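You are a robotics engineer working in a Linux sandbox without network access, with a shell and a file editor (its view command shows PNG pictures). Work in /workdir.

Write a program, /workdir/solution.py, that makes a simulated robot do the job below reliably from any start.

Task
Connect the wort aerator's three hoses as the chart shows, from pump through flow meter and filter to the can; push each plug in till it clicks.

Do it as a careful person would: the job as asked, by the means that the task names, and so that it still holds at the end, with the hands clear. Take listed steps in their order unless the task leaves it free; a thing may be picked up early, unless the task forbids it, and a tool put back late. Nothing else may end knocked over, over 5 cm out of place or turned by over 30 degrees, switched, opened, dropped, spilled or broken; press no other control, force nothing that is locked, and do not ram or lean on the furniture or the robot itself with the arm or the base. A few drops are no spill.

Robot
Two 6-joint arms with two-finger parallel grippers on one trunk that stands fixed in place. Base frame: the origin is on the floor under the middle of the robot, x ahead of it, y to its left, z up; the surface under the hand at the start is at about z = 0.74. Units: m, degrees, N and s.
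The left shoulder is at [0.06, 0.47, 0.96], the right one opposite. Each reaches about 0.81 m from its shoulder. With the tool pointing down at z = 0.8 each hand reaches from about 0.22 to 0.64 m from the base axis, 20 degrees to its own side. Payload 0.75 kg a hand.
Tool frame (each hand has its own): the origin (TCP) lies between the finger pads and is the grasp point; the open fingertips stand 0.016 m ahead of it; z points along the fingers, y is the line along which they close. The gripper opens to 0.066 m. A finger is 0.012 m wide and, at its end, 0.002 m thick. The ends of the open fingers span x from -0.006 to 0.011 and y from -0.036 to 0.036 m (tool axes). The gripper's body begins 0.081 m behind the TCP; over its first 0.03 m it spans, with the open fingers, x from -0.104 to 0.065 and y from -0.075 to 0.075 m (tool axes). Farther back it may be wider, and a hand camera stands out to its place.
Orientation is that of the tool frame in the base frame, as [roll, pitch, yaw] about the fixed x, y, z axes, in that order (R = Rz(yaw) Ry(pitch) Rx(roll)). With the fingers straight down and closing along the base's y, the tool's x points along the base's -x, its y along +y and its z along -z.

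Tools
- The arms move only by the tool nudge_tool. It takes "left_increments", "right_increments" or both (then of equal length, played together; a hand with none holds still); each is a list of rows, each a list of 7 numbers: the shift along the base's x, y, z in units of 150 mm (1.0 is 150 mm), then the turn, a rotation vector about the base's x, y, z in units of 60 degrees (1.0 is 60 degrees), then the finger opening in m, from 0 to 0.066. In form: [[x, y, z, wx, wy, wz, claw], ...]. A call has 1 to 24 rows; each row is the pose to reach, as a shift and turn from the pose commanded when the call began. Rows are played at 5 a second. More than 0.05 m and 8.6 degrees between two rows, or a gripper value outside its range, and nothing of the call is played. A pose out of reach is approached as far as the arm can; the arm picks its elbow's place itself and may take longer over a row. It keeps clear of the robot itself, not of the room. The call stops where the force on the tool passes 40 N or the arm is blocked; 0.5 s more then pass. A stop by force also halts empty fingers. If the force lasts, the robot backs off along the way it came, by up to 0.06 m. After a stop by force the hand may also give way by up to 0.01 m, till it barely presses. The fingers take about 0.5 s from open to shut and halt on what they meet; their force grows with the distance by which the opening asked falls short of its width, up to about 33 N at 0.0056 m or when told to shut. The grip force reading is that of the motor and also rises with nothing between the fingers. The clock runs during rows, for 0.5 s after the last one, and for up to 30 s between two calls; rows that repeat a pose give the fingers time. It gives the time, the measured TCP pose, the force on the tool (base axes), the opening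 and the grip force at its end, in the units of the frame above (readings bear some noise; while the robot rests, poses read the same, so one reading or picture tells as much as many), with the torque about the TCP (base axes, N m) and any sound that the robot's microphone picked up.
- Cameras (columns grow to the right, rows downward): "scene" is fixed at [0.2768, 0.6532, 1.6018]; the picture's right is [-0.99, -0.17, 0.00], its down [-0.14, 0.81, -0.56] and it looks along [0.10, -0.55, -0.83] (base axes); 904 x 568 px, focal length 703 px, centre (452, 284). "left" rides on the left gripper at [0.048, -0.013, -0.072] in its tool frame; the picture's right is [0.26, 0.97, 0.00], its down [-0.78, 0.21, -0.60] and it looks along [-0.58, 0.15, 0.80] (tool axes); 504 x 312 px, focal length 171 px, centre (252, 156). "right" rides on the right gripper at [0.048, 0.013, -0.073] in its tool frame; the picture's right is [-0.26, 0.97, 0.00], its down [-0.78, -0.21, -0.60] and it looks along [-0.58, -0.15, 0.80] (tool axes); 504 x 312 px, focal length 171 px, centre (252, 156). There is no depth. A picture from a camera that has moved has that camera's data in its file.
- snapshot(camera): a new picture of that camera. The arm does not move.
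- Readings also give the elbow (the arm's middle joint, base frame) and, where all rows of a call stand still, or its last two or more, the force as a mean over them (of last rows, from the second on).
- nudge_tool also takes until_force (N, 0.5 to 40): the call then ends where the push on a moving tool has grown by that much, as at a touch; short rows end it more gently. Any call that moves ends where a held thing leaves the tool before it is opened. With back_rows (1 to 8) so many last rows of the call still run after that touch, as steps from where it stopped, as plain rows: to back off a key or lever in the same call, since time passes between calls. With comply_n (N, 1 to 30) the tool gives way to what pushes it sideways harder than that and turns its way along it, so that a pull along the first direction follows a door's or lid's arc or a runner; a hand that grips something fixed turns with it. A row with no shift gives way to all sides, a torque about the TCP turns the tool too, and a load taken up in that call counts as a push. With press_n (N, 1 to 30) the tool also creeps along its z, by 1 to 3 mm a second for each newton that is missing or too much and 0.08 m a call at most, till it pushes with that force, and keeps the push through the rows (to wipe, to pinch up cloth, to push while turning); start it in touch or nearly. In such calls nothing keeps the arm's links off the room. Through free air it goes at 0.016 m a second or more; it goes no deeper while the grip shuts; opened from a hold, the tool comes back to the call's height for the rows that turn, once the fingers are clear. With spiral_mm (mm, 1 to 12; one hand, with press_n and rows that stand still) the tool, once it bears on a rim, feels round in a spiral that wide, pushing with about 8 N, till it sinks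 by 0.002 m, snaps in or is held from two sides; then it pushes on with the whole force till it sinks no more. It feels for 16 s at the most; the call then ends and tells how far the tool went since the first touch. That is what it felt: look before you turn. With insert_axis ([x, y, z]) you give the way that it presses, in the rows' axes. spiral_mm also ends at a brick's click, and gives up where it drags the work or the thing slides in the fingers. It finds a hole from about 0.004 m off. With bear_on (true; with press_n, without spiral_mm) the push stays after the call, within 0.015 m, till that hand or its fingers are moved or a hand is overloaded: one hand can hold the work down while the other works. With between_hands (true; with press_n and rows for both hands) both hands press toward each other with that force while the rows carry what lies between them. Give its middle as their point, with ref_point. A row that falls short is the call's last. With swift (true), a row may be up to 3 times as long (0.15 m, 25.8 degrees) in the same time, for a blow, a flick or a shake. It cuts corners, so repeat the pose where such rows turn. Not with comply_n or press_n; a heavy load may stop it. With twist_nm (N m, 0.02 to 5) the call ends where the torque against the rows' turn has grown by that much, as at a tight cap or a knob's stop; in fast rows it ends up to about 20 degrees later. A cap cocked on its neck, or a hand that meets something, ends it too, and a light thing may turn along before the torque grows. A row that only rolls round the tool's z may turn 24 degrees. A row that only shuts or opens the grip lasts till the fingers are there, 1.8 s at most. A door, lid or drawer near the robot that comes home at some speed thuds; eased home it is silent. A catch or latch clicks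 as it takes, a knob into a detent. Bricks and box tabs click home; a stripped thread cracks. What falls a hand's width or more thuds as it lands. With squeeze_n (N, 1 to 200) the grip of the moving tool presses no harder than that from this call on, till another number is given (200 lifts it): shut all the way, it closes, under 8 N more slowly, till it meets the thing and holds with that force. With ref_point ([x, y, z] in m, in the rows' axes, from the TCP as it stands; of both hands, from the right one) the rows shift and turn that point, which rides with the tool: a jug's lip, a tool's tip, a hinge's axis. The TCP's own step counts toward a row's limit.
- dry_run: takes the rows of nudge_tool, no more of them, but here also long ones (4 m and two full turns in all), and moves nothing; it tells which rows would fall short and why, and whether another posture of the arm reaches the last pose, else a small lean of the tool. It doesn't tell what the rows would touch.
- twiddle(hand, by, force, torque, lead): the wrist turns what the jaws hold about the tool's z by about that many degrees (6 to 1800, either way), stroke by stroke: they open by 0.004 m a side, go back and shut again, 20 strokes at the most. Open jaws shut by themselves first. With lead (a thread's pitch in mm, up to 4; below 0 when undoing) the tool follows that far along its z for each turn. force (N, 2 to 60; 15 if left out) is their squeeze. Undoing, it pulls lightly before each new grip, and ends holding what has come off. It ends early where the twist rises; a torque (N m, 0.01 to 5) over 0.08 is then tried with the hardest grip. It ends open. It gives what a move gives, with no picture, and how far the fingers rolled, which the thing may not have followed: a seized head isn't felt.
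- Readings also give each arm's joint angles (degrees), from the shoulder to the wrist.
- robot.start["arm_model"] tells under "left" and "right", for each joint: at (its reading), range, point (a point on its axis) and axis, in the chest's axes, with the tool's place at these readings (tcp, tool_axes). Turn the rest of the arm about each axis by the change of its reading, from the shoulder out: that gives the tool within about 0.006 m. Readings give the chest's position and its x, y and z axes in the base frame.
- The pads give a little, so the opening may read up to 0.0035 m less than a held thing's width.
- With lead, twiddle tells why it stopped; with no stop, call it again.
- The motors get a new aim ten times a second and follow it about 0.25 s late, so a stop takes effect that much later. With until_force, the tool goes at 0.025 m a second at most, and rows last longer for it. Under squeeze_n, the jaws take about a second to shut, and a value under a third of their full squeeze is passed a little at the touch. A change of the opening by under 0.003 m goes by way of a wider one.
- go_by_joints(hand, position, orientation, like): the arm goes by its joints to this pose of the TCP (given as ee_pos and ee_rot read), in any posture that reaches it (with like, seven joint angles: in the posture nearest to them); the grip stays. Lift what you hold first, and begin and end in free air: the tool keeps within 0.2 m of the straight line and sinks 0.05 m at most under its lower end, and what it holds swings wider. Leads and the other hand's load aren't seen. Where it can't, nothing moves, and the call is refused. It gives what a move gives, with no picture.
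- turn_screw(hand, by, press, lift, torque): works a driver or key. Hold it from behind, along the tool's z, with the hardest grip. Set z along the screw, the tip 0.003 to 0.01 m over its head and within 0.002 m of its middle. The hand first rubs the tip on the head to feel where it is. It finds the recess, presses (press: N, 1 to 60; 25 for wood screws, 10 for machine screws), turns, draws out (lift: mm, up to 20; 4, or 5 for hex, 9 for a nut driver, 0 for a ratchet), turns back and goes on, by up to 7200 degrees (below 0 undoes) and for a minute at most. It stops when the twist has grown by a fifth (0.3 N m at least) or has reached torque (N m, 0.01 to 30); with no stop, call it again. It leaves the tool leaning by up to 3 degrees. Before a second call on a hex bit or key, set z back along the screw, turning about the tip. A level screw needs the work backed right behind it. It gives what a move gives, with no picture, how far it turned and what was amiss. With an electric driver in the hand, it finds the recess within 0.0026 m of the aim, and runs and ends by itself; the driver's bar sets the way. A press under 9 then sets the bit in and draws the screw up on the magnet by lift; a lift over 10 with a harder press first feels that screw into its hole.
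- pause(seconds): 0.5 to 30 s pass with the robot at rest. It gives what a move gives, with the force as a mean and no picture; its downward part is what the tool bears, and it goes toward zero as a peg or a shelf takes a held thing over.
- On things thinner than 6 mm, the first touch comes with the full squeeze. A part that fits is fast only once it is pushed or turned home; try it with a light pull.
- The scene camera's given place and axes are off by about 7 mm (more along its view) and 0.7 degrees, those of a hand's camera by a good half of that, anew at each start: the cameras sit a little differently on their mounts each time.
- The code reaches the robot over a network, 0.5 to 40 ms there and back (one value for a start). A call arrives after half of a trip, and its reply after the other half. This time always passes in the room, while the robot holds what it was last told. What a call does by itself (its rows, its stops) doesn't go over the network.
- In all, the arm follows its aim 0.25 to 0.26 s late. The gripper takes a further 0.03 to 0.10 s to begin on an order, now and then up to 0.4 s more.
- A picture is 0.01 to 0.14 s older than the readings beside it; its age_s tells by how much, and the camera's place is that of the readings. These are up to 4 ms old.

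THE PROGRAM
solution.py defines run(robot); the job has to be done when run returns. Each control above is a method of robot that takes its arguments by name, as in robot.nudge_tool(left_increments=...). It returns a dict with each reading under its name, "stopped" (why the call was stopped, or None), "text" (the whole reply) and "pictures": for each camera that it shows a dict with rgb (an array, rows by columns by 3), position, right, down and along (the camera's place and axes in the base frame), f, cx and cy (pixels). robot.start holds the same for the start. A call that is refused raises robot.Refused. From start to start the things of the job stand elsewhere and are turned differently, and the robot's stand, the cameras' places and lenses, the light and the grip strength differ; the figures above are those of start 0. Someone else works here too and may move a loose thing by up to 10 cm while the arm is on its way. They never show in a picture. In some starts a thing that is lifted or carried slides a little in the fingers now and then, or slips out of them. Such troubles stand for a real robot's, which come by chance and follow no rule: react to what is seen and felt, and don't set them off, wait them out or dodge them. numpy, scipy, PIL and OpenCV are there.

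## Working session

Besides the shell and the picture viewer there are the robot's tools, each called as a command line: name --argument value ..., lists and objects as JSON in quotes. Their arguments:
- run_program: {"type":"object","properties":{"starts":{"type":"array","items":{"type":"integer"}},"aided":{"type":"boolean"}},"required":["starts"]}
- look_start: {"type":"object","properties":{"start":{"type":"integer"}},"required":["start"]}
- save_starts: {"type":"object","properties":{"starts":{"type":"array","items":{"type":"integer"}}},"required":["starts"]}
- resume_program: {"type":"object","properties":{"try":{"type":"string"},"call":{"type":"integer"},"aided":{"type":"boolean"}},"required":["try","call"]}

Start 0 reads:
time: 0.0
left_ee_pos: [0.3057, 0.1781, 1.0966]
left_ee_rot: [179.2, -0.6, 179.8]
left_contact_force: [-0.2, 0.2, -1.0]
left_wrist_torque: [0.01, 0.01, -0.01]
left_grip_width: 0.0662
left_grip_force: 0.1
left_joint angles: [49.9, 5.5, 0.0, 76.1, 0.0, 99.3, 49.7]
left_elbow: [0.1172, 0.4007, 1.2526]
right_ee_pos: [0.274, -0.0906, 1.0588]
right_ee_rot: [-179.3, -0.3, -179.7]
right_contact_force: [0.4, 0.8, 0.7]
right_wrist_torque: [-0.04, -0.02, 0.04]
right_grip_width: 0.0661
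right_grip_force: 0.0
right_joint angles: [60.6, 15.9, 0.0, 69.1, 0.0, 95.8, 60.2]
right_elbow: [0.1275, -0.3499, 1.2331]
chest position: [-0.0, -0.0, 0.9601]
chest axes: [[1.0, 0.0, 0.0], [0.0, 1.0, 0.0], [0.0, 0.0, 1.0]]
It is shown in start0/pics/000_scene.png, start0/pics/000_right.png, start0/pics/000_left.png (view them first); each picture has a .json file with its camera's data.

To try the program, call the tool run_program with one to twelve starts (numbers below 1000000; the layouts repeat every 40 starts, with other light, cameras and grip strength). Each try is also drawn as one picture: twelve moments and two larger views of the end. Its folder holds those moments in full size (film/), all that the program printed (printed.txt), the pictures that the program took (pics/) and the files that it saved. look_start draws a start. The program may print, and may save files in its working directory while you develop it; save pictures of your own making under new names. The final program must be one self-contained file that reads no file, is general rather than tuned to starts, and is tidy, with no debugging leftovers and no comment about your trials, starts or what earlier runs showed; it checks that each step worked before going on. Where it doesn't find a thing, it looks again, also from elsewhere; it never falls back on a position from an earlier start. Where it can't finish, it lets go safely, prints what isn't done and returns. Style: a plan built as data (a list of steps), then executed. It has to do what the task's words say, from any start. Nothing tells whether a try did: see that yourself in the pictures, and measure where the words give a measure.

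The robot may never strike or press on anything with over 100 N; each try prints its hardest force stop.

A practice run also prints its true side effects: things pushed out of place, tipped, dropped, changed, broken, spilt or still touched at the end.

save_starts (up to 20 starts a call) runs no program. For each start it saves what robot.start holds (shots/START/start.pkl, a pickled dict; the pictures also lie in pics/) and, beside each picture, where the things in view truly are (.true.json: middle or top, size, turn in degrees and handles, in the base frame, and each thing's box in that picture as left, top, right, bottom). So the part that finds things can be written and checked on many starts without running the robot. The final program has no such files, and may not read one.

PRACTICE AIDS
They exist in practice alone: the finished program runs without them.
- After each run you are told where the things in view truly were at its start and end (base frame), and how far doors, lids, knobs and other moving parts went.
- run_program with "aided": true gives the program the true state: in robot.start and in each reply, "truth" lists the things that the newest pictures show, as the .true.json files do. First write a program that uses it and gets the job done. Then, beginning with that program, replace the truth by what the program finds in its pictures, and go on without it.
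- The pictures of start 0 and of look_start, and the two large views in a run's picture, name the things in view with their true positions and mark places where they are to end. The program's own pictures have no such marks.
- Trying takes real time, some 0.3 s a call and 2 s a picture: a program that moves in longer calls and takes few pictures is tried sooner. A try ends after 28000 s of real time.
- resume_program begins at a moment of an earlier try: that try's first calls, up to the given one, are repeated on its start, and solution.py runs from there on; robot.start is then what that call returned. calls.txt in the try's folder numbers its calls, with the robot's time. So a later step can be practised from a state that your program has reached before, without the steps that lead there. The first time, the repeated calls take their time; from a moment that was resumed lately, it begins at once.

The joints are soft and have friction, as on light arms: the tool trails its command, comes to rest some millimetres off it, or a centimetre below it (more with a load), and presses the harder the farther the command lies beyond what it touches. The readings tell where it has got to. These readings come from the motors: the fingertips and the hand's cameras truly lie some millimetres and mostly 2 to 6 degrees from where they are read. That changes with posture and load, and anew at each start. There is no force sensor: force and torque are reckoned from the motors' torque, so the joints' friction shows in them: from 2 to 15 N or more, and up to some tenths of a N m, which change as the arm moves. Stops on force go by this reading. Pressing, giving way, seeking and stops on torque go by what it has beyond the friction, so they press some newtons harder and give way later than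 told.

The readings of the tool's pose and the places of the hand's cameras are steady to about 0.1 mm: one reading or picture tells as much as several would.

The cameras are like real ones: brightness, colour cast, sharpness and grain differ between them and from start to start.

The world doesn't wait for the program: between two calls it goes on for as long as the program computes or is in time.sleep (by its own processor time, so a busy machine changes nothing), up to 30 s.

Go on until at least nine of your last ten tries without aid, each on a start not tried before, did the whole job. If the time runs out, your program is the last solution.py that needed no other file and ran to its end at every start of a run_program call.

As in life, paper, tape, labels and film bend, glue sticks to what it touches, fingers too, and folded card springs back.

```bash
cd /workdir; ls -laR . | head -50; cat start0/pics/*.json; nproc; free -g; python3 -c "import cv2, scipy, numpy; print(cv2.__version__, scipy.__version__, numpy.__version__)"; pip list 2>/dev/null
```

```text
.:
total 16
drwxr-xr-x  4 agent agent 4096 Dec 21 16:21 .
drwxr-xr-x 22 root  root  4096 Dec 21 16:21 ..
drwxr-xr-x  2 agent agent 4096 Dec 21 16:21 pics
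drwxr-xr-x  3 agent agent 4096 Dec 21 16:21 start0

./pics:
total 8
drwxr-xr-x 2 agent agent 4096 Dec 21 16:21 .
drwxr-xr-x 4 agent agent 4096 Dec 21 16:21 ..

./start0:
total 12
drwxr-xr-x 3 agent agent 4096 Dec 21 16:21 .
drwxr-xr-x 4 agent agent 4096 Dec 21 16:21 ..
drwxr-xr-x 2 agent agent 4096 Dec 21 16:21 pics

./start0/pics:
total 1196
drwxr-xr-x 2 agent agent   4096 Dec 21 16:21 .
drwxr-xr-x 3 agent agent   4096 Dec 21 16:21 ..
-rw-r--r-- 1 agent agent    196 Jan  1  1970 000_left.json
-rw-r--r-- 1 agent agent 223320 Jan  1  1970 000_left.png
-rw-r--r-- 1 agent agent    199 Jan  1  1970 000_right.json
-rw-r--r-- 1 agent agent 252172 Jan  1  1970 000_right.png
-rw-r--r-- 1 agent agent    197 Jan  1  1970 000_scene.json
-rw-r--r-- 1 agent agent 723481 Jan  1  1970 000_scene.png
{"position": [0.2578, 0.1645, 1.1684], "right": [-0.252, 0.9676, 0.0155], "down": [0.7824, 0.1943, 0.5918], "along": [0.5696, 0.1612, -0.806], "f": 170.8, "cx": 252.0, "cy": 156.0, "age_s": 0.041}{"position": [0.2252, -0.0776, 1.1317], "right": [0.2516, 0.9678, -0.0128], "down": [0.7802, -0.195, 0.5944], "along": [0.5727, -0.1596, -0.8041], "f": 170.8, "cx": 252.0, "cy": 156.0, "age_s": 0.02}{"position": [0.2768, 0.6532, 1.6018], "right": [-0.9853, -0.1709, 0.0], "down": [-0.1414, 0.815, -0.562], "along": [0.0961, -0.5537, -0.8271], "f": 703.1, "cx": 452.0, "cy": 284.0, "age_s": 0.026}2
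               total        used        free      shared  buff/cache   available
Mem:               3           0           3           0           0           3
Swap:              0           0           0
4.12.0 1.16.1 2.3.5
```

View /workdir/start0/pics/000_scene.png

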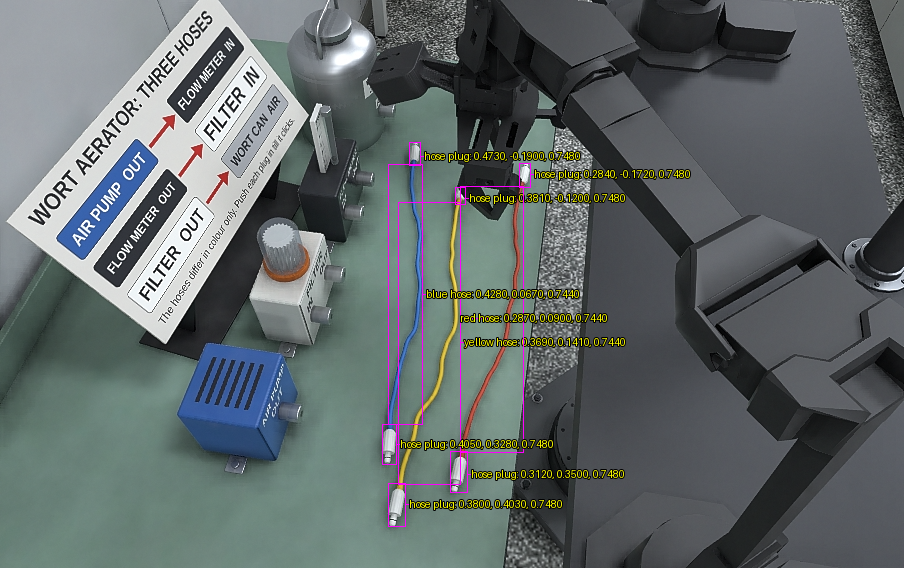

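View /workdir/start0/pics/000_right.png

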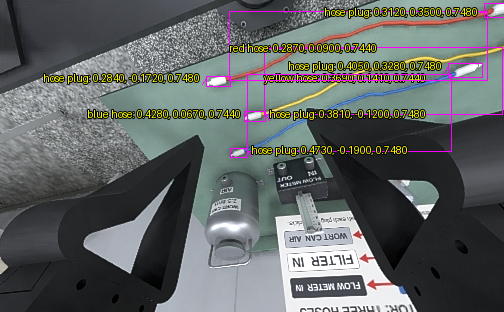

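View /workdir/start0/pics/000_left.png

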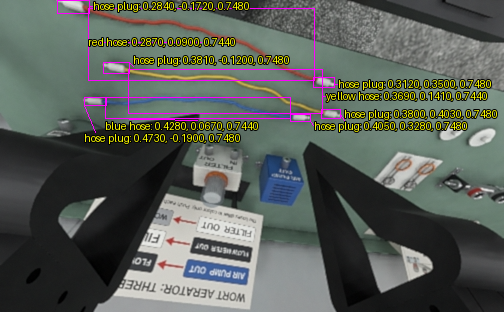

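save_starts --starts '[0,1,2,3,4,5,6,7,8,9,10,11,12,13,14,15,16,17,18,19]'

```text
shots/0: start.pkl, pics/000_scene.true.json, pics/000_right.true.json, pics/000_left.true.json
shots/1: start.pkl, pics/000_scene.true.json, pics/000_right.true.json, pics/000_left.true.json
shots/2: start.pkl, pics/000_scene.true.json, pics/000_right.true.json, pics/000_left.true.json
shots/3: start.pkl, pics/000_scene.true.json, pics/000_right.true.json, pics/000_left.true.json
shots/4: start.pkl, pics/000_scene.true.json, pics/000_right.true.json, pics/000_left.true.json
shots/5: start.pkl, pics/000_scene.true.json, pics/000_right.true.json, pics/000_left.true.json
shots/6: start.pkl, pics/000_scene.true.json, pics/000_right.true.json, pics/000_left.true.json
shots/7: start.pkl, pics/000_scene.true.json, pics/000_right.true.json, pics/000_left.true.json
shots/8: start.pkl, pics/000_scene.true.json, pics/000_right.true.json, pics/000_left.true.json
shots/9: start.pkl, pics/000_scene.true.json, pics/000_right.true.json, pics/000_left.true.json
shots/10: start.pkl, pics/000_scene.true.json, pics/000_right.true.json, pics/000_left.true.json
shots/11: start.pkl, pics/000_scene.true.json, pics/000_right.true.json, pics/000_left.true.json
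shots/12: start.pkl, pics/000_scene.true.json, pics/000_right.true.json, pics/000_left.true.json
shots/13: start.pkl, pics/000_scene.true.json, pics/000_right.true.json, pics/000_left.true.json
shots/14: start.pkl, pics/000_scene.true.json, pics/000_right.true.json, pics/000_left.true.json
shots/15: start.pkl, pics/000_scene.true.json, pics/000_right.true.json, pics/000_left.true.json
shots/16: start.pkl, pics/000_scene.true.json, pics/000_right.true.json, pics/000_left.true.json
shots/17: start.pkl, pics/000_scene.true.json, pics/000_right.true.json, pics/000_left.true.json
shots/18: start.pkl, pics/000_scene.true.json, pics/000_right.true.json, pics/000_left.true.json
shots/19: start.pkl, pics/000_scene.true.json, pics/000_right.true.json, pics/000_left.true.json
```

```bash
cd /workdir; ls -R shots/0; cat shots/0/pics/000_scene.true.json; python3 -c "
import pickle
d=pickle.load(open('shots/0/start.pkl','rb'))
for k,v in d.items():
    if k=='pictures':
        for c,p in v.items(): print(c,{a:(b if a!='rgb' else b.shape) for a,b in p.items()})
    else: print(k,':',v)
"
```

```text
shots/0:
pics
start.pkl

shots/0/pics:
000_left.json
000_left.png
000_left.true.json
000_right.json
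000_right.png
000_right.true.json
000_scene.json
000_scene.png
000_scene.true.json
{"time_s": 0.0, "things": [{"name": "yellow hose", "centre": [0.369, 0.141, 0.744], "corners": [[0.38, 0.377, 0.748], [0.38, 0.377, 0.748], [0.381, -0.095, 0.748], [0.381, -0.095, 0.748]], "top_z": 0.748, "box": [398, 202, 460, 484]}, {"name": "hose plug", "centre": [0.38, 0.403, 0.748], "size": [0.016, 0.016, 0.043], "yaw": 179.0, "tilt": 90, "foot_top_z": [0.74, 0.756], "box": [388, 483, 405, 526]}, {"name": "hose plug", "centre": [0.381, -0.12, 0.748], "size": [0.016, 0.016, 0.043], "yaw": 1.0, "tilt": 90, "foot_top_z": [0.74, 0.756], "box": [455, 187, 465, 204]}, {"name": "red hose", "centre": [0.287, 0.09, 0.744], "corners": [[0.311, 0.325, 0.748], [0.286, -0.147, 0.748], [0.286, -0.147, 0.748], [0.311, 0.325, 0.748]], "top_z": 0.748, "box": [460, 186, 523, 452]}, {"name": "hose plug", "centre": [0.312, 0.35, 0.748], "size": [0.016, 0.016, 0.043], "yaw": 176.0, "tilt": 90, "foot_top_z": [0.74, 0.756], "box": [450, 451, 467, 492]}, {"name": "hose plug", "centre": [0.284, -0.172, 0.748], "size": [0.016, 0.016, 0.043], "yaw": -2.0, "tilt": 90, "foot_top_z": [0.74, 0.756], "box": [519, 163, 530, 187]}, {"name": "blue hose", "centre": [0.428, 0.067, 0.744], "corners": [[0.408, 0.303, 0.748], [0.408, 0.303, 0.748], [0.47, -0.165, 0.748], [0.47, -0.165, 0.748]], "top_z": 0.748, "box": [388, 164, 422, 424]}, {"name": "hose plug", "centre": [0.405, 0.328, 0.748], "size": [0.016, 0.016, 0.043], "yaw": -173.0, "tilt": 90, "foot_top_z": [0.74, 0.756], "box": [382, 424, 396, 464]}, {"name": "hose plug", "centre": [0.473, -0.19, 0.748], "size": [0.016, 0.016, 0.043], "yaw": 8.0, "tilt": 90, "foot_top_z": [0.74, 0.756], "box": [409, 142, 420, 165]}]}stopped : None
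text : time: 0.0
left_ee_pos: [0.3057, 0.1781, 1.0966]
left_ee_rot: [179.2, -0.6, 179.8]
left_contact_force: [-0.2, 0.2, -1.0]
left_wrist_torque: [0.01, 0.01, -0.01]
left_grip_width: 0.0662
left_grip_force: 0.1
left_joint angles: [49.9, 5.5, 0.0, 76.1, 0.0, 99.3, 49.7]
left_elbow: [0.1172, 0.4007, 1.2526]
right_ee_pos: [0.274, -0.0906, 1.0588]
right_ee_rot: [-179.3, -0.3, -179.7]
right_contact_force: [0.4, 0.8, 0.7]
right_wrist_torque: [-0.04, -0.02, 0.04]
right_grip_width: 0.0661
right_grip_force: 0.0
right_joint angles: [60.6, 15.9, 0.0, 69.1, 0.0, 95.8, 60.2]
right_elbow: [0.1275, -0.3499, 1.2331]
chest position: [-0.0, -0.0, 0.9601]
chest axes: [[1.0, 0.0, 0.0], [0.0, 1.0, 0.0], [0.0, 0.0, 1.0]]
time : 0.0
left_ee_pos : [0.3057, 0.1781, 1.0966]
left_ee_rot : [179.2, -0.6, 179.8]
left_contact_force : [-0.2, 0.2, -1.0]
left_wrist_torque : [0.01, 0.01, -0.01]
left_grip_width : 0.0662
left_grip_force : 0.1
left_joint angles : [49.9, 5.5, 0.0, 76.1, 0.0, 99.3, 49.7]
left_elbow : [0.1172, 0.4007, 1.2526]
right_ee_pos : [0.274, -0.0906, 1.0588]
right_ee_rot : [-179.3, -0.3, -179.7]
right_contact_force : [0.4, 0.8, 0.7]
right_wrist_torque : [-0.04, -0.02, 0.04]
right_grip_width : 0.0661
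right_grip_force : 0.0
right_joint angles : [60.6, 15.9, 0.0, 69.1, 0.0, 95.8, 60.2]
right_elbow : [0.1275, -0.3499, 1.2331]
chest position : [-0.0, -0.0, 0.9601]
chest axes : [[1.0, 0.0, 0.0], [0.0, 1.0, 0.0], [0.0, 0.0, 1.0]]
scene {'position': array([0.2768, 0.6532, 1.6018]), 'right': array([-0.9853, -0.1709,  0.    ]), 'down': array([-0.1414,  0.815 , -0.562 ]), 'along': array([ 0.0961, -0.5537, -0.8271]), 'f': 703.1, 'cx': 452.0, 'cy': 284.0, 'age_s': 0.026, 'rgb': (568, 904, 3)}
right {'position': array([ 0.2252, -0.0776,  1.1317]), 'right': array([ 0.2516,  0.9678, -0.0128]), 'down': array([ 0.7802, -0.195 ,  0.5944]), 'along': array([ 0.5727, -0.1596, -0.8041]), 'f': 170.8, 'cx': 252.0, 'cy': 156.0, 'age_s': 0.02, 'rgb': (312, 504, 3)}
left {'position': array([0.2578, 0.1645, 1.1684]), 'right': array([-0.252 ,  0.9676,  0.0155]), 'down': array([0.7824, 0.1943, 0.5918]), 'along': array([ 0.5696,  0.1612, -0.806 ]), 'f': 170.8, 'cx': 252.0, 'cy': 156.0, 'age_s': 0.041, 'rgb': (312, 504, 3)}
arm_model : {'left': {'at': [49.94, 5.54, 0.0, 76.14, -0.04, 99.32, 49.71], 'range': [[-175.0, 175.0], [-104.0, 70.0], [0.0, 0.0], [2.0, 178.0], [-175.0, 175.0], [-105.0, 126.0], [-175.0, 175.0]], 'point': [[0.06, 0.47, -0.0481], [0.06, 0.47, 0.0], [0.06, 0.47, 0.0], [0.1168, 0.4025, 0.2929], [0.2441, 0.251, 0.3218], [0.3078, 0.1753, 0.3363], [0.3067, 0.1767, 0.2316]], 'axis': [[0.0, 0.0, -1.0], [0.7653, 0.6436, 0.0], [0.0, 0.0, 0.0], [0.7653, 0.6436, 0.0], [-0.6368, 0.7573, -0.1448], [0.7653, 0.6437, 0.0006], [0.0106, -0.0136, 0.9999]], 'slides': [False, False, False, False, False, False, False], 'tcp': [0.3058, 0.178, 0.1366], 'tool_axes': [[-0.9999, 0.003, 0.0099], [0.0031, 0.9999, 0.0136], [-0.0098, 0.0136, -0.9999]]}, 'right': {'at': [60.59, 15.88, 0.0, 69.11, -0.01, 95.77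, 60.22], 'range': [[-175.0, 175.0], [-104.0, 70.0], [0.0, 0.0], [2.0, 178.0], [-175.0, 175.0], [-105.0, 126.0], [-175.0, 175.0]], 'point': [[0.06, -0.47, -0.048], [0.06, -0.47, 0.0], [0.06, -0.47, 0.0], [0.1284, -0.3486, 0.2722], [0.2263, -0.175, 0.2897], [0.2752, -0.0882, 0.2984], [0.2745, -0.0895, 0.1937]], 'axis': [[0.0, 0.0, 1.0], [-0.8711, 0.4911, 0.0], [0.0, 0.0, 0.0], [-0.8711, 0.4911, 0.0], [0.4892, 0.8678, 0.0873], [-0.8711, 0.4911, -0.0002], [-0.0064, -0.0117, -0.9999]], 'slides': [False, False, False, False, False, False, False], 'tcp': [0.274, -0.0906, 0.0987], 'tool_axes': [[-1.0, -0.0057, 0.0056], [-0.0058, 0.9999, -0.0117], [-0.0056, -0.0117, -0.9999]]}}
```

```bash
cd /workdir; mkdir -p view; cat > mont.py <<'EOF'
import sys, cv2, numpy as np
def mont(files, out, cols=2, scale=1.0, label=True):
    ims=[]
    for f in files:
        im=cv2.imread(f) if isinstance(f,str) else f
        if scale!=1: im=cv2.resize(im,None,fx=scale,fy=scale,interpolation=cv2.INTER_CUBIC if scale>1 else cv2.INTER_AREA)
        if label and isinstance(f,str): cv2.putText(im,f[-34:],(3,12),0,0.42,(0,255,255),1)
        ims.append(im)
    h=max(i.shape[0] for i in ims); w=max(i.shape[1] for i in ims)
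    rows=(len(ims)+cols-1)//cols
    M=np.zeros((rows*h,cols*w,3),np.uint8)
    for k,i in enumerate(ims):
        M[(k//cols)*h:(k//cols)*h+i.shape[0],(k%cols)*w:(k%cols)*w+i.shape[1]]=i
    cv2.imwrite(out,M)
if __name__=='__main__':
    mont(sys.argv[4:],sys.argv[1],int(sys.argv[2]),float(sys.argv[3]))
EOF
python3 mont.py view/a.png 2 1 shots/{0,1,2,3}/pics/000_scene.png
python3 mont.py view/b.png 2 1 shots/{4,5,6,7}/pics/000_scene.png
python3 mont.py view/c.png 3 0.7 shots/{8,9,10,11,12,13,14,15,16,17,18,19}/pics/000_scene.png
```

```text
(no output)
```

View /workdir/view/a.png

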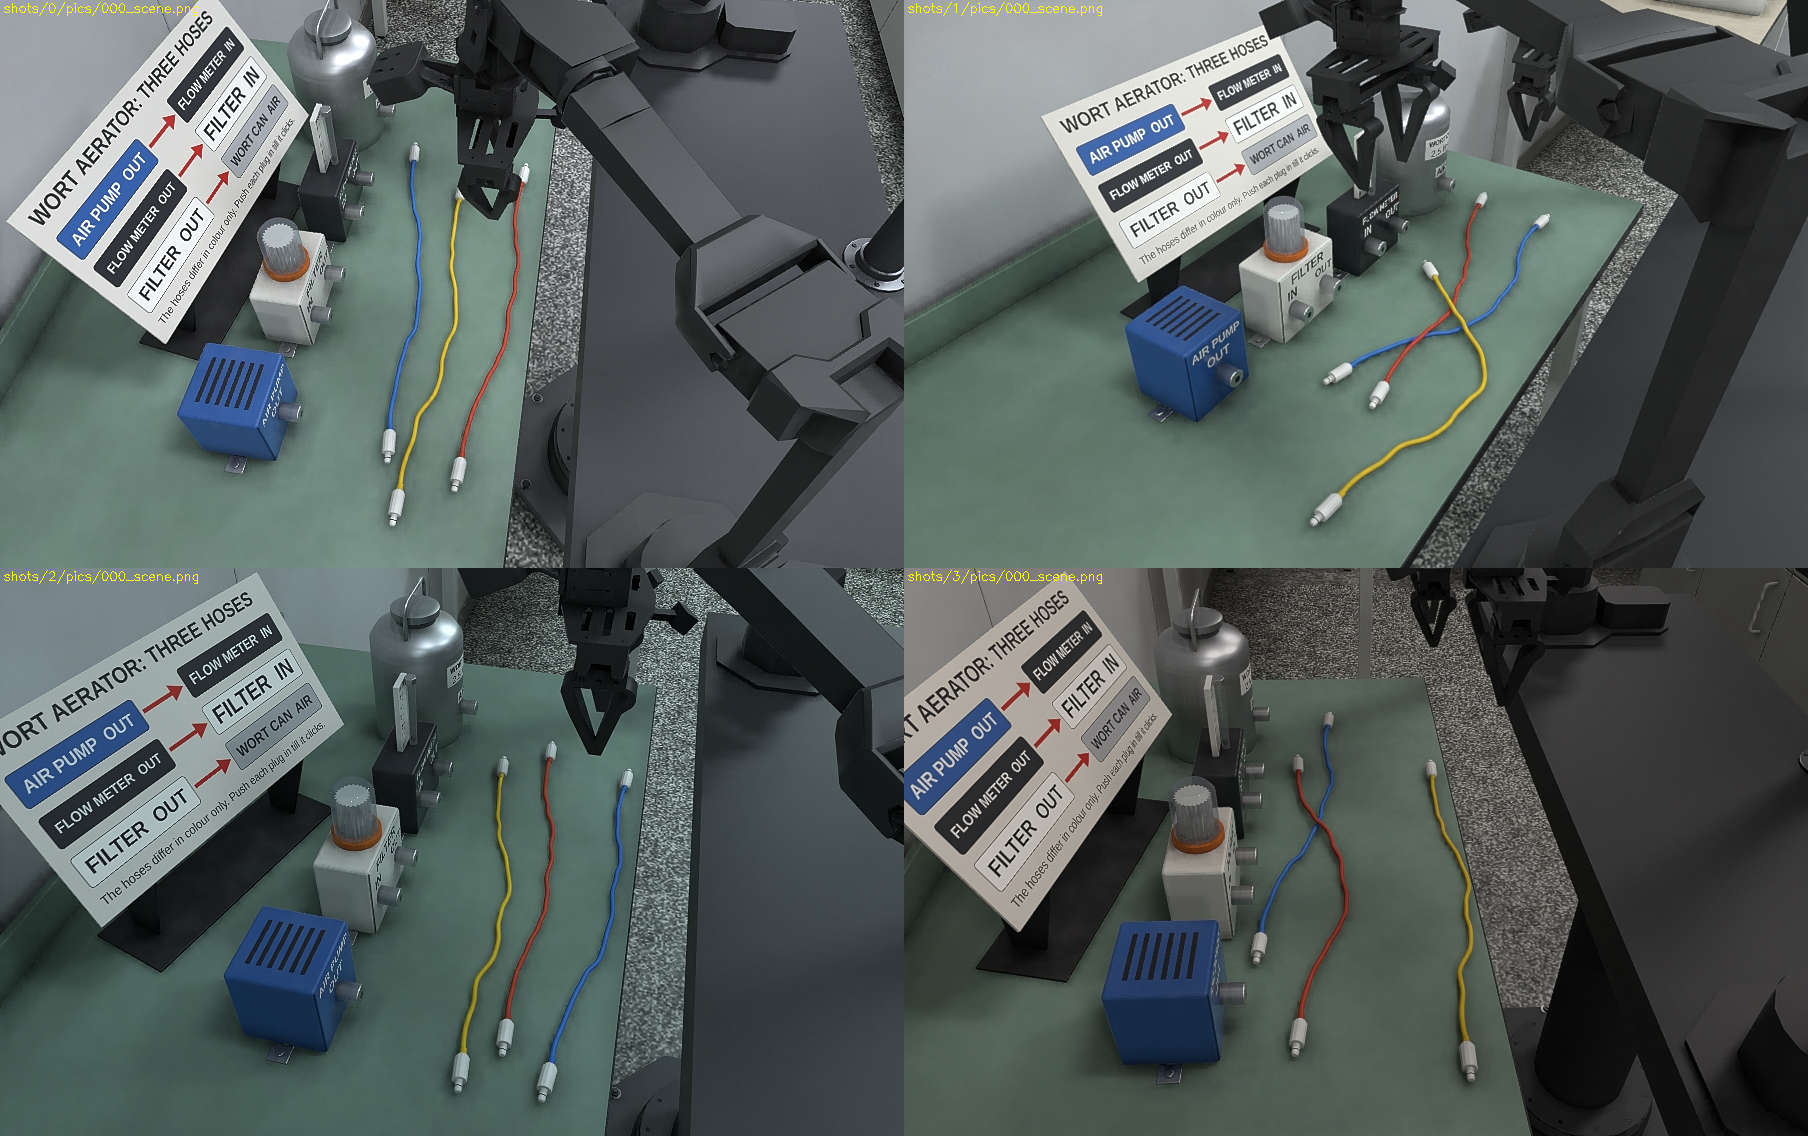

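View /workdir/view/b.png

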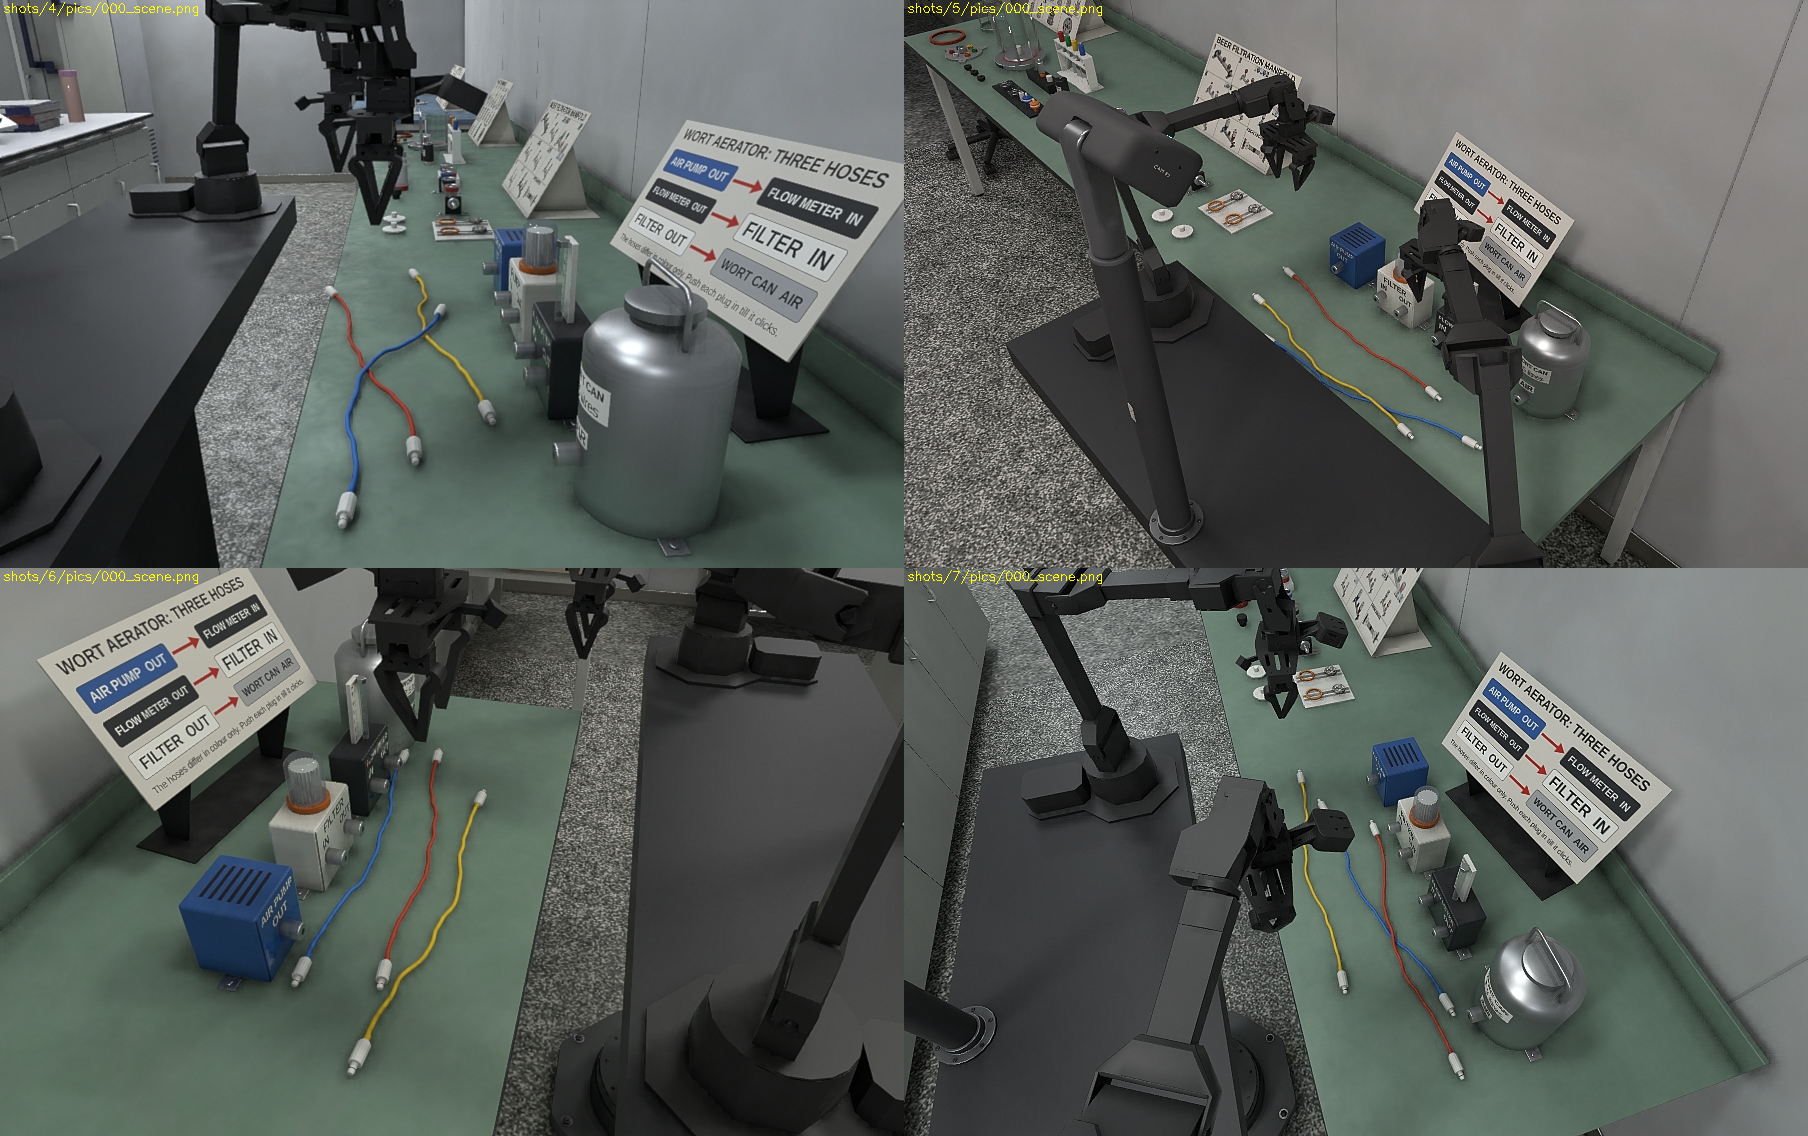

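View /workdir/view/c.png

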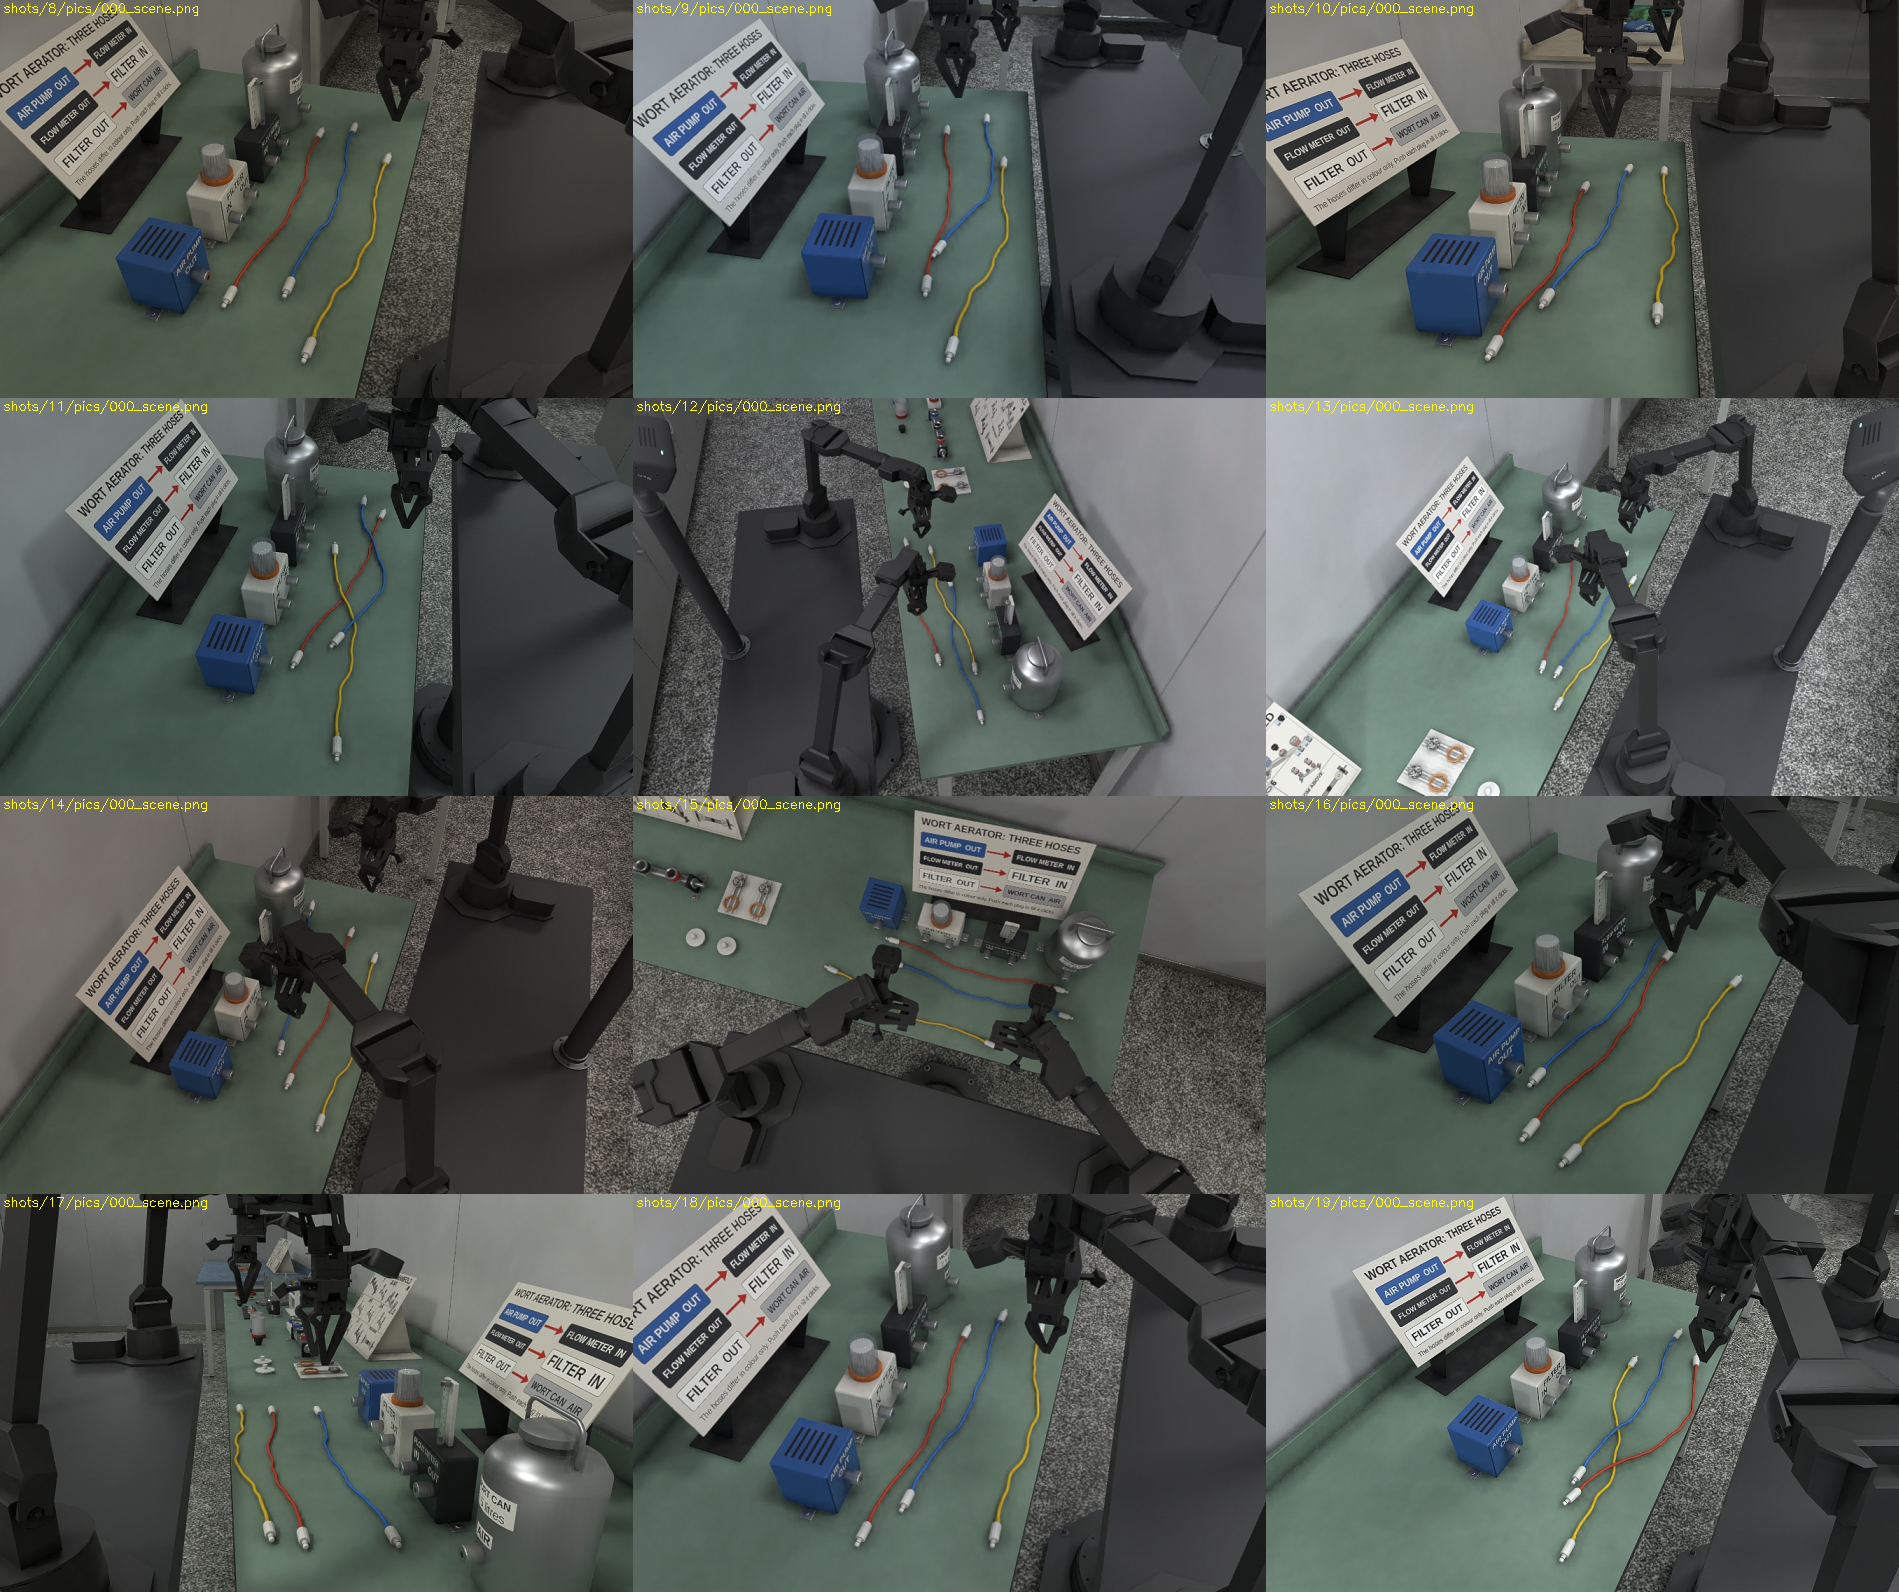

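```bash
cd /workdir; python3 -c "
import json,pickle,numpy as np
for s in range(20):
    d=pickle.load(open(f'shots/{s}/start.pkl','rb'))
    p=d['pictures']['scene']
    print(s,'cam',p['position'],p['f'],p['rgb'].shape,'L',d['left_ee_pos'],'R',d['right_ee_pos'],d['chest position'], d['pictures']['left']['f'],d['pictures']['right']['f'], d['arm_model']['left']['point'][1])
    t=json.load(open(f'shots/{s}/pics/000_scene.true.json'))
    print('    ',[(x['name'].split()[0],x['centre'],x.get('yaw')) if 'plug' in x['name'] else x['name'] for x in t['things']])
"
python3 - <<'EOF'
import cv2,sys
sys.path.insert(0,'/workdir')
from mont import mont
a=cv2.imread('/workdir/shots/1/pics/000_scene.png')[130:440,200:580]
b=cv2.imread('/workdir/shots/4/pics/000_scene.png')[240:550,300:680]
mont([a,b],'/workdir/view/a.png',2,2.5)
EOF
```

```text
0 cam [0.2768 0.6532 1.6018] 703.1 (568, 904, 3) L [0.3057, 0.1781, 1.0966] R [0.274, -0.0906, 1.0588] [-0.0, -0.0, 0.9601] 170.8 170.8 [0.06, 0.47, 0.0]
     ['yellow hose', ('hose', [0.38, 0.403, 0.748], 179.0), ('hose', [0.381, -0.12, 0.748], 1.0), 'red hose', ('hose', [0.312, 0.35, 0.748], 176.0), ('hose', [0.284, -0.172, 0.748], -2.0), 'blue hose', ('hose', [0.405, 0.328, 0.748], -173.0), ('hose', [0.473, -0.19, 0.748], 8.0)]
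1 cam [0.0508 0.8189 1.3893] 734.4 (568, 904, 3) L [0.3604, 0.3053, 1.0955] R [0.3464, -0.0628, 1.0023] [0.0001, -0.0, 0.9599] 170.8 170.8 [0.06, 0.47, 0.0]
     ['yellow hose', ('hose', [0.339, 0.44, 0.748], -5.0), ('hose', [0.458, -0.006, 0.748], -122.0), 'red hose', ('hose', [0.382, 0.266, 0.748], -13.0), ('hose', [0.483, -0.244, 0.748], -169.0), 'blue hose', ('hose', [0.445, 0.263, 0.748], 166.0), ('hose', [0.366, -0.233, 0.748], -4.0)]
2 cam [0.2913 0.7233 1.4768] 780.3 (568, 904, 3) L [0.3086, 0.1733, 1.1177] R [0.3378, -0.1002, 1.0379] [0.0, -0.0002, 0.9598] 170.8 170.8 [0.06, 0.47, 0.0]
     ['yellow hose', ('hose', [0.396, 0.312, 0.748], -174.0), ('hose', [0.455, -0.208, 0.748], 7.0), 'red hose', ('hose', [0.359, 0.259, 0.748], -177.0), ('hose', [0.39, -0.263, 0.748], 4.0), 'blue hose', ('hose', [0.307, 0.301, 0.748], 175.0), ('hose', [0.27, -0.22, 0.748], -4.0)]
3 cam [0.4804 0.8163 1.3962] 757.5 (568, 904, 3) L [0.3129, 0.1645, 1.0672] R [0.3414, -0.0854, 1.0029] [0.0, -0.0, 0.9599] 170.8 170.8 [0.06, 0.47, 0.0]
     ['yellow hose', ('hose', [0.34, 0.382, 0.748], 177.0), ('hose', [0.316, -0.141, 0.748], -2.0), 'red hose', ('hose', [0.513, 0.347, 0.748], 173.0), ('hose', [0.52, -0.161, 0.748], 2.0), 'blue hose', ('hose', [0.561, 0.221, 0.748], 175.0), ('hose', [0.471, -0.291, 0.748], -6.0)]
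4 cam [ 0.4258 -0.9263  1.1684] 651.2 (568, 904, 3) L [0.3393, 0.0947, 1.0037] R [0.399, -0.2157, 1.0039] [-0.0001, -0.0, 0.96] 170.8 170.8 [0.06, 0.47, 0.0]
     ['yellow hose', ('hose', [0.444, 0.274, 0.748], -165.0), ('hose', [0.521, -0.241, 0.748], 8.0), 'red hose', ('hose', [0.293, 0.191, 0.748], -158.0), ('hose', [0.429, -0.312, 0.748], 2.0), 'blue hose', ('hose', [0.484, 0.086, 0.748], 172.0), ('hose', [0.361, -0.403, 0.748], -5.0)]
5 cam [-0.4959 -0.7401  1.9737] 780.3 (568, 904, 3) L [0.355, 0.3866, 1.0927] R [0.3503, -0.0415, 1.026] [-0.0002, 0.0001, 0.9602] 170.8 170.8 [0.06, 0.47, 0.0]
     ['yellow hose', ('hose', [0.292, 0.448, 0.748], -2.0), ('hose', [0.268, -0.074, 0.748], -175.0), 'red hose', ('hose', [0.409, 0.48, 0.748], 176.0), ('hose', [0.383, -0.043, 0.748], -2.0), 'blue hose', ('hose', [0.223, 0.324, 0.748], -168.0), ('hose', [0.344, -0.182, 0.748], 11.0), 'hose chart']
6 cam [0.2551 0.8777 1.3839] 669.9 (568, 904, 3) L [0.4006, 0.3664, 1.1097] R [0.288, -0.0181, 1.0412] [-0.0001, -0.0001, 0.96] 170.8 170.8 [0.06, 0.47, 0.0]
     ['yellow hose', ('hose', [0.451, 0.495, 0.748], 176.0), ('hose', [0.426, -0.027, 0.748], -2.0), 'red hose', ('hose', [0.462, 0.378, 0.748], -173.0), ('hose', [0.53, -0.14, 0.748], 8.0), 'blue hose', ('hose', [0.562, 0.399, 0.748], -178.0), ('hose', [0.59, -0.124, 0.748], 3.0)]
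7 cam [ 0.3021 -0.395   1.6417] 517.6 (568, 904, 3) L [0.3917, 0.3353, 1.0856] R [0.2868, -0.035, 1.0607] [-0.0002, 0.0001, 0.9601] 170.8 170.8 [0.06, 0.47, 0.0]
     ['yellow hose', ('hose', [0.429, 0.466, 0.748], 174.0), ('hose', [0.384, -0.055, 0.748], -4.0), 'red hose', ('hose', [0.549, 0.267, 0.748], 178.0), ('hose', [0.525, -0.251, 0.748], 4.0), 'blue hose', ('hose', [0.456, 0.363, 0.748], -170.0), ('hose', [0.551, -0.15, 0.748], 9.0)]
8 cam [0.25   0.7713 1.4121] 696.4 (568, 904, 3) L [0.3043, 0.1802, 1.0883] R [0.3447, -0.0719, 1.0025] [-0.0001, 0.0001, 0.9601] 170.8 170.8 [0.06, 0.47, 0.0]
     ['yellow hose', ('hose', [0.377, 0.376, 0.748], 176.0), ('hose', [0.351, -0.147, 0.748], -2.0), 'red hose', ('hose', [0.535, 0.319, 0.748], 179.0), ('hose', [0.528, -0.204, 0.748], 0.0), 'blue hose', ('hose', [0.446, 0.271, 0.748], -180.0), ('hose', [0.454, -0.252, 0.748], 1.0)]
9 cam [0.3109 0.8948 1.3904] 649.6 (568, 904, 3) L [0.3562, 0.2642, 1.088] R [0.2889, -0.0029, 1.0502] [-0.0, -0.0001, 0.9599] 170.8 170.8 [0.06, 0.47, 0.0]
     ['yellow hose', ('hose', [0.338, 0.504, 0.748], 171.0), ('hose', [0.261, -0.009, 0.748], 177.0), 'red hose', ('hose', [0.394, 0.384, 0.748], -178.0), ('hose', [0.412, -0.139, 0.748], 2.0), 'blue hose', ('hose', [0.383, 0.293, 0.748], -23.0), ('hose', [0.309, -0.211, 0.748], -178.0)]
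10 cam [0.2611 0.8293 1.2677] 769.6 (568, 904, 3) L [0.328, 0.1297, 1.0286] R [0.2609, -0.125, 1.0873] [0.0001, -0.0001, 0.9601] 170.8 170.8 [0.06, 0.47, 0.0]
     ['yellow hose', ('hose', [0.247, 0.19, 0.748], 179.0), ('hose', [0.243, -0.333, 0.748], 1.0), 'red hose', ('hose', [0.467, 0.294, 0.748], 174.0), ('hose', [0.413, -0.226, 0.748], -5.0), 'blue hose', ('hose', [0.417, 0.178, 0.748], 169.0), ('hose', [0.325, -0.337, 0.748], -10.0)]
11 cam [0.3425 0.7144 1.487 ] 630.7 (568, 904, 3) L [0.3142, 0.1615, 1.1043] R [0.3156, -0.1585, 1.0751] [-0.0, 0.0001, 0.96] 170.8 170.8 [0.06, 0.47, 0.0]
     ['yellow hose', ('hose', [0.369, 0.395, 0.748], 9.0), ('hose', [0.46, -0.115, 0.748], -170.0), 'red hose', ('hose', [0.48, 0.23, 0.748], 169.0), ('hose', [0.357, -0.278, 0.748], -9.0), 'blue hose', ('hose', [0.409, 0.166, 0.748], -41.0), ('hose', [0.414, -0.328, 0.748], 2.0)]
12 cam [ 0.2994 -0.9692  2.2289] 780.3 (568, 904, 3) L [0.3909, 0.2231, 1.0292] R [0.3474, -0.0576, 1.0025] [0.0001, -0.0001, 0.96] 170.8 170.8 [0.06, 0.47, 0.0]
     ['yellow hose', ('hose', [0.435, 0.378, 0.748], -177.0), ('hose', [0.502, -0.14, 0.748], -2.0), 'red hose', ('hose', [0.35, 0.431, 0.748], -176.0), ('hose', [0.395, -0.09, 0.748], 6.0), 'blue hose', ('hose', [0.481, 0.216, 0.748], -174.0), ('hose', [0.488, -0.302, 0.748], 2.0)]
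13 cam [-0.0117  0.9873  2.1609] 780.3 (568, 904, 3) L [0.3306, 0.1228, 1.0042] R [0.325, -0.1359, 1.0395] [-0.0002, -0.0, 0.9601] 170.8 170.8 [0.06, 0.47, 0.0]
     ['yellow hose', ('hose', [0.351, 0.351, 0.748], 176.0), ('hose', [0.318, -0.171, 0.748], -3.0), 'red hose', ('hose', [0.446, 0.26, 0.748], -168.0), ('hose', [0.563, -0.25, 0.748], 14.0), 'blue hose', ('hose', [0.397, 0.258, 0.748], 178.0), ('hose', [0.381, -0.265, 0.748], -1.0)]
14 cam [0.125  0.804  1.8744] 780.3 (568, 904, 3) L [0.378, 0.177, 1.0041] R [0.3106, -0.1667, 1.0814] [0.0001, -0.0, 0.9599] 170.8 170.8 [0.06, 0.47, 0.0]
     ['yellow hose', ('hose', [0.294, 0.3, 0.748], -180.0), ('hose', [0.304, -0.223, 0.748], 2.0), 'red hose', ('hose', [0.396, 0.223, 0.748], 179.0), ('hose', [0.395, -0.3, 0.748], 1.0), 'blue hose', ('hose', [0.448, 0.142, 0.748], -170.0), ('hose', [0.542, -0.373, 0.748], 11.0), 'hose chart']
15 cam [0.2667 0.0188 1.8263] 534.1 (568, 904, 3) L [0.3126, 0.1644, 1.0544] R [0.3314, -0.1199, 1.0032] [0.0002, 0.0001, 0.9598] 170.8 170.8 [0.06, 0.47, 0.0]
     ['yellow hose', ('hose', [0.422, 0.425, 0.748], 170.0), ('hose', [0.335, -0.09, 0.748], -9.0), 'red hose', ('hose', [0.557, 0.276, 0.748], 178.0), ('hose', [0.544, -0.247, 0.748], -1.0), 'blue hose', ('hose', [0.49, 0.245, 0.748], 177.0), ('hose', [0.473, -0.278, 0.748], -2.0)]
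16 cam [0.1573 0.7079 1.4288] 753.8 (568, 904, 3) L [0.3282, 0.1302, 1.0427] R [0.3773, -0.1773, 1.0039] [-0.0001, 0.0001, 0.9599] 170.8 170.8 [0.06, 0.47, 0.0]
     ['yellow hose', ('hose', [0.384, 0.337, 0.748], 170.0), ('hose', [0.3, -0.179, 0.748], -8.0), 'red hose', ('hose', [0.459, 0.331, 0.748], 179.0), ('hose', [0.455, -0.192, 0.748], 0.0), 'blue hose', ('hose', [0.508, 0.24, 0.748], 177.0), ('hose', [0.491, -0.283, 0.748], -2.0)]
17 cam [ 0.2451 -0.8825  1.1804] 733.1 (568, 904, 3) L [0.2825, 0.0585, 1.0498] R [0.3725, -0.1867, 1.0038] [-0.0, 0.0, 0.9599] 170.8 170.8 [0.06, 0.47, 0.0]
     ['yellow hose', ('hose', [0.269, 0.28, 0.748], -178.0), ('hose', [0.293, -0.242, 0.748], 4.0), 'red hose', ('hose', [0.342, 0.257, 0.748], 179.0), ('hose', [0.339, -0.266, 0.748], 1.0), 'blue hose', ('hose', [0.449, 0.239, 0.748], -179.0), ('hose', [0.466, -0.283, 0.748], 2.0), 'hose chart']
18 cam [0.2857 0.736  1.5206] 765.7 (568, 904, 3) L [0.3181, 0.1543, 1.0378] R [0.3357, -0.1076, 1.0032] [0.0, -0.0, 0.9599] 170.8 170.8 [0.06, 0.47, 0.0]
     ['yellow hose', ('hose', [0.335, 0.331, 0.748], -178.0), ('hose', [0.358, -0.191, 0.748], 3.0), 'red hose', ('hose', [0.536, 0.392, 0.748], 177.0), ('hose', [0.512, -0.13, 0.748], -2.0), 'blue hose', ('hose', [0.491, 0.314, 0.748], 175.0), ('hose', [0.448, -0.207, 0.748], -4.0)]
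19 cam [0.203  0.6128 1.4864] 623.9 (568, 904, 3) L [0.2773, 0.082, 1.0776] R [0.3268, -0.1323, 1.0364] [-0.0, 0.0002, 0.9599] 170.8 170.8 [0.06, 0.47, 0.0]
     ['yellow hose', ('hose', [0.394, 0.338, 0.748], 175.0), ('hose', [0.483, -0.17, 0.748], -1.0), 'red hose', ('hose', [0.437, 0.241, 0.748], 172.0), ('hose', [0.343, -0.248, 0.748], 17.0), 'blue hose', ('hose', [0.449, 0.192, 0.748], -3.0), ('hose', [0.418, -0.328, 0.748], -4.0)]
```

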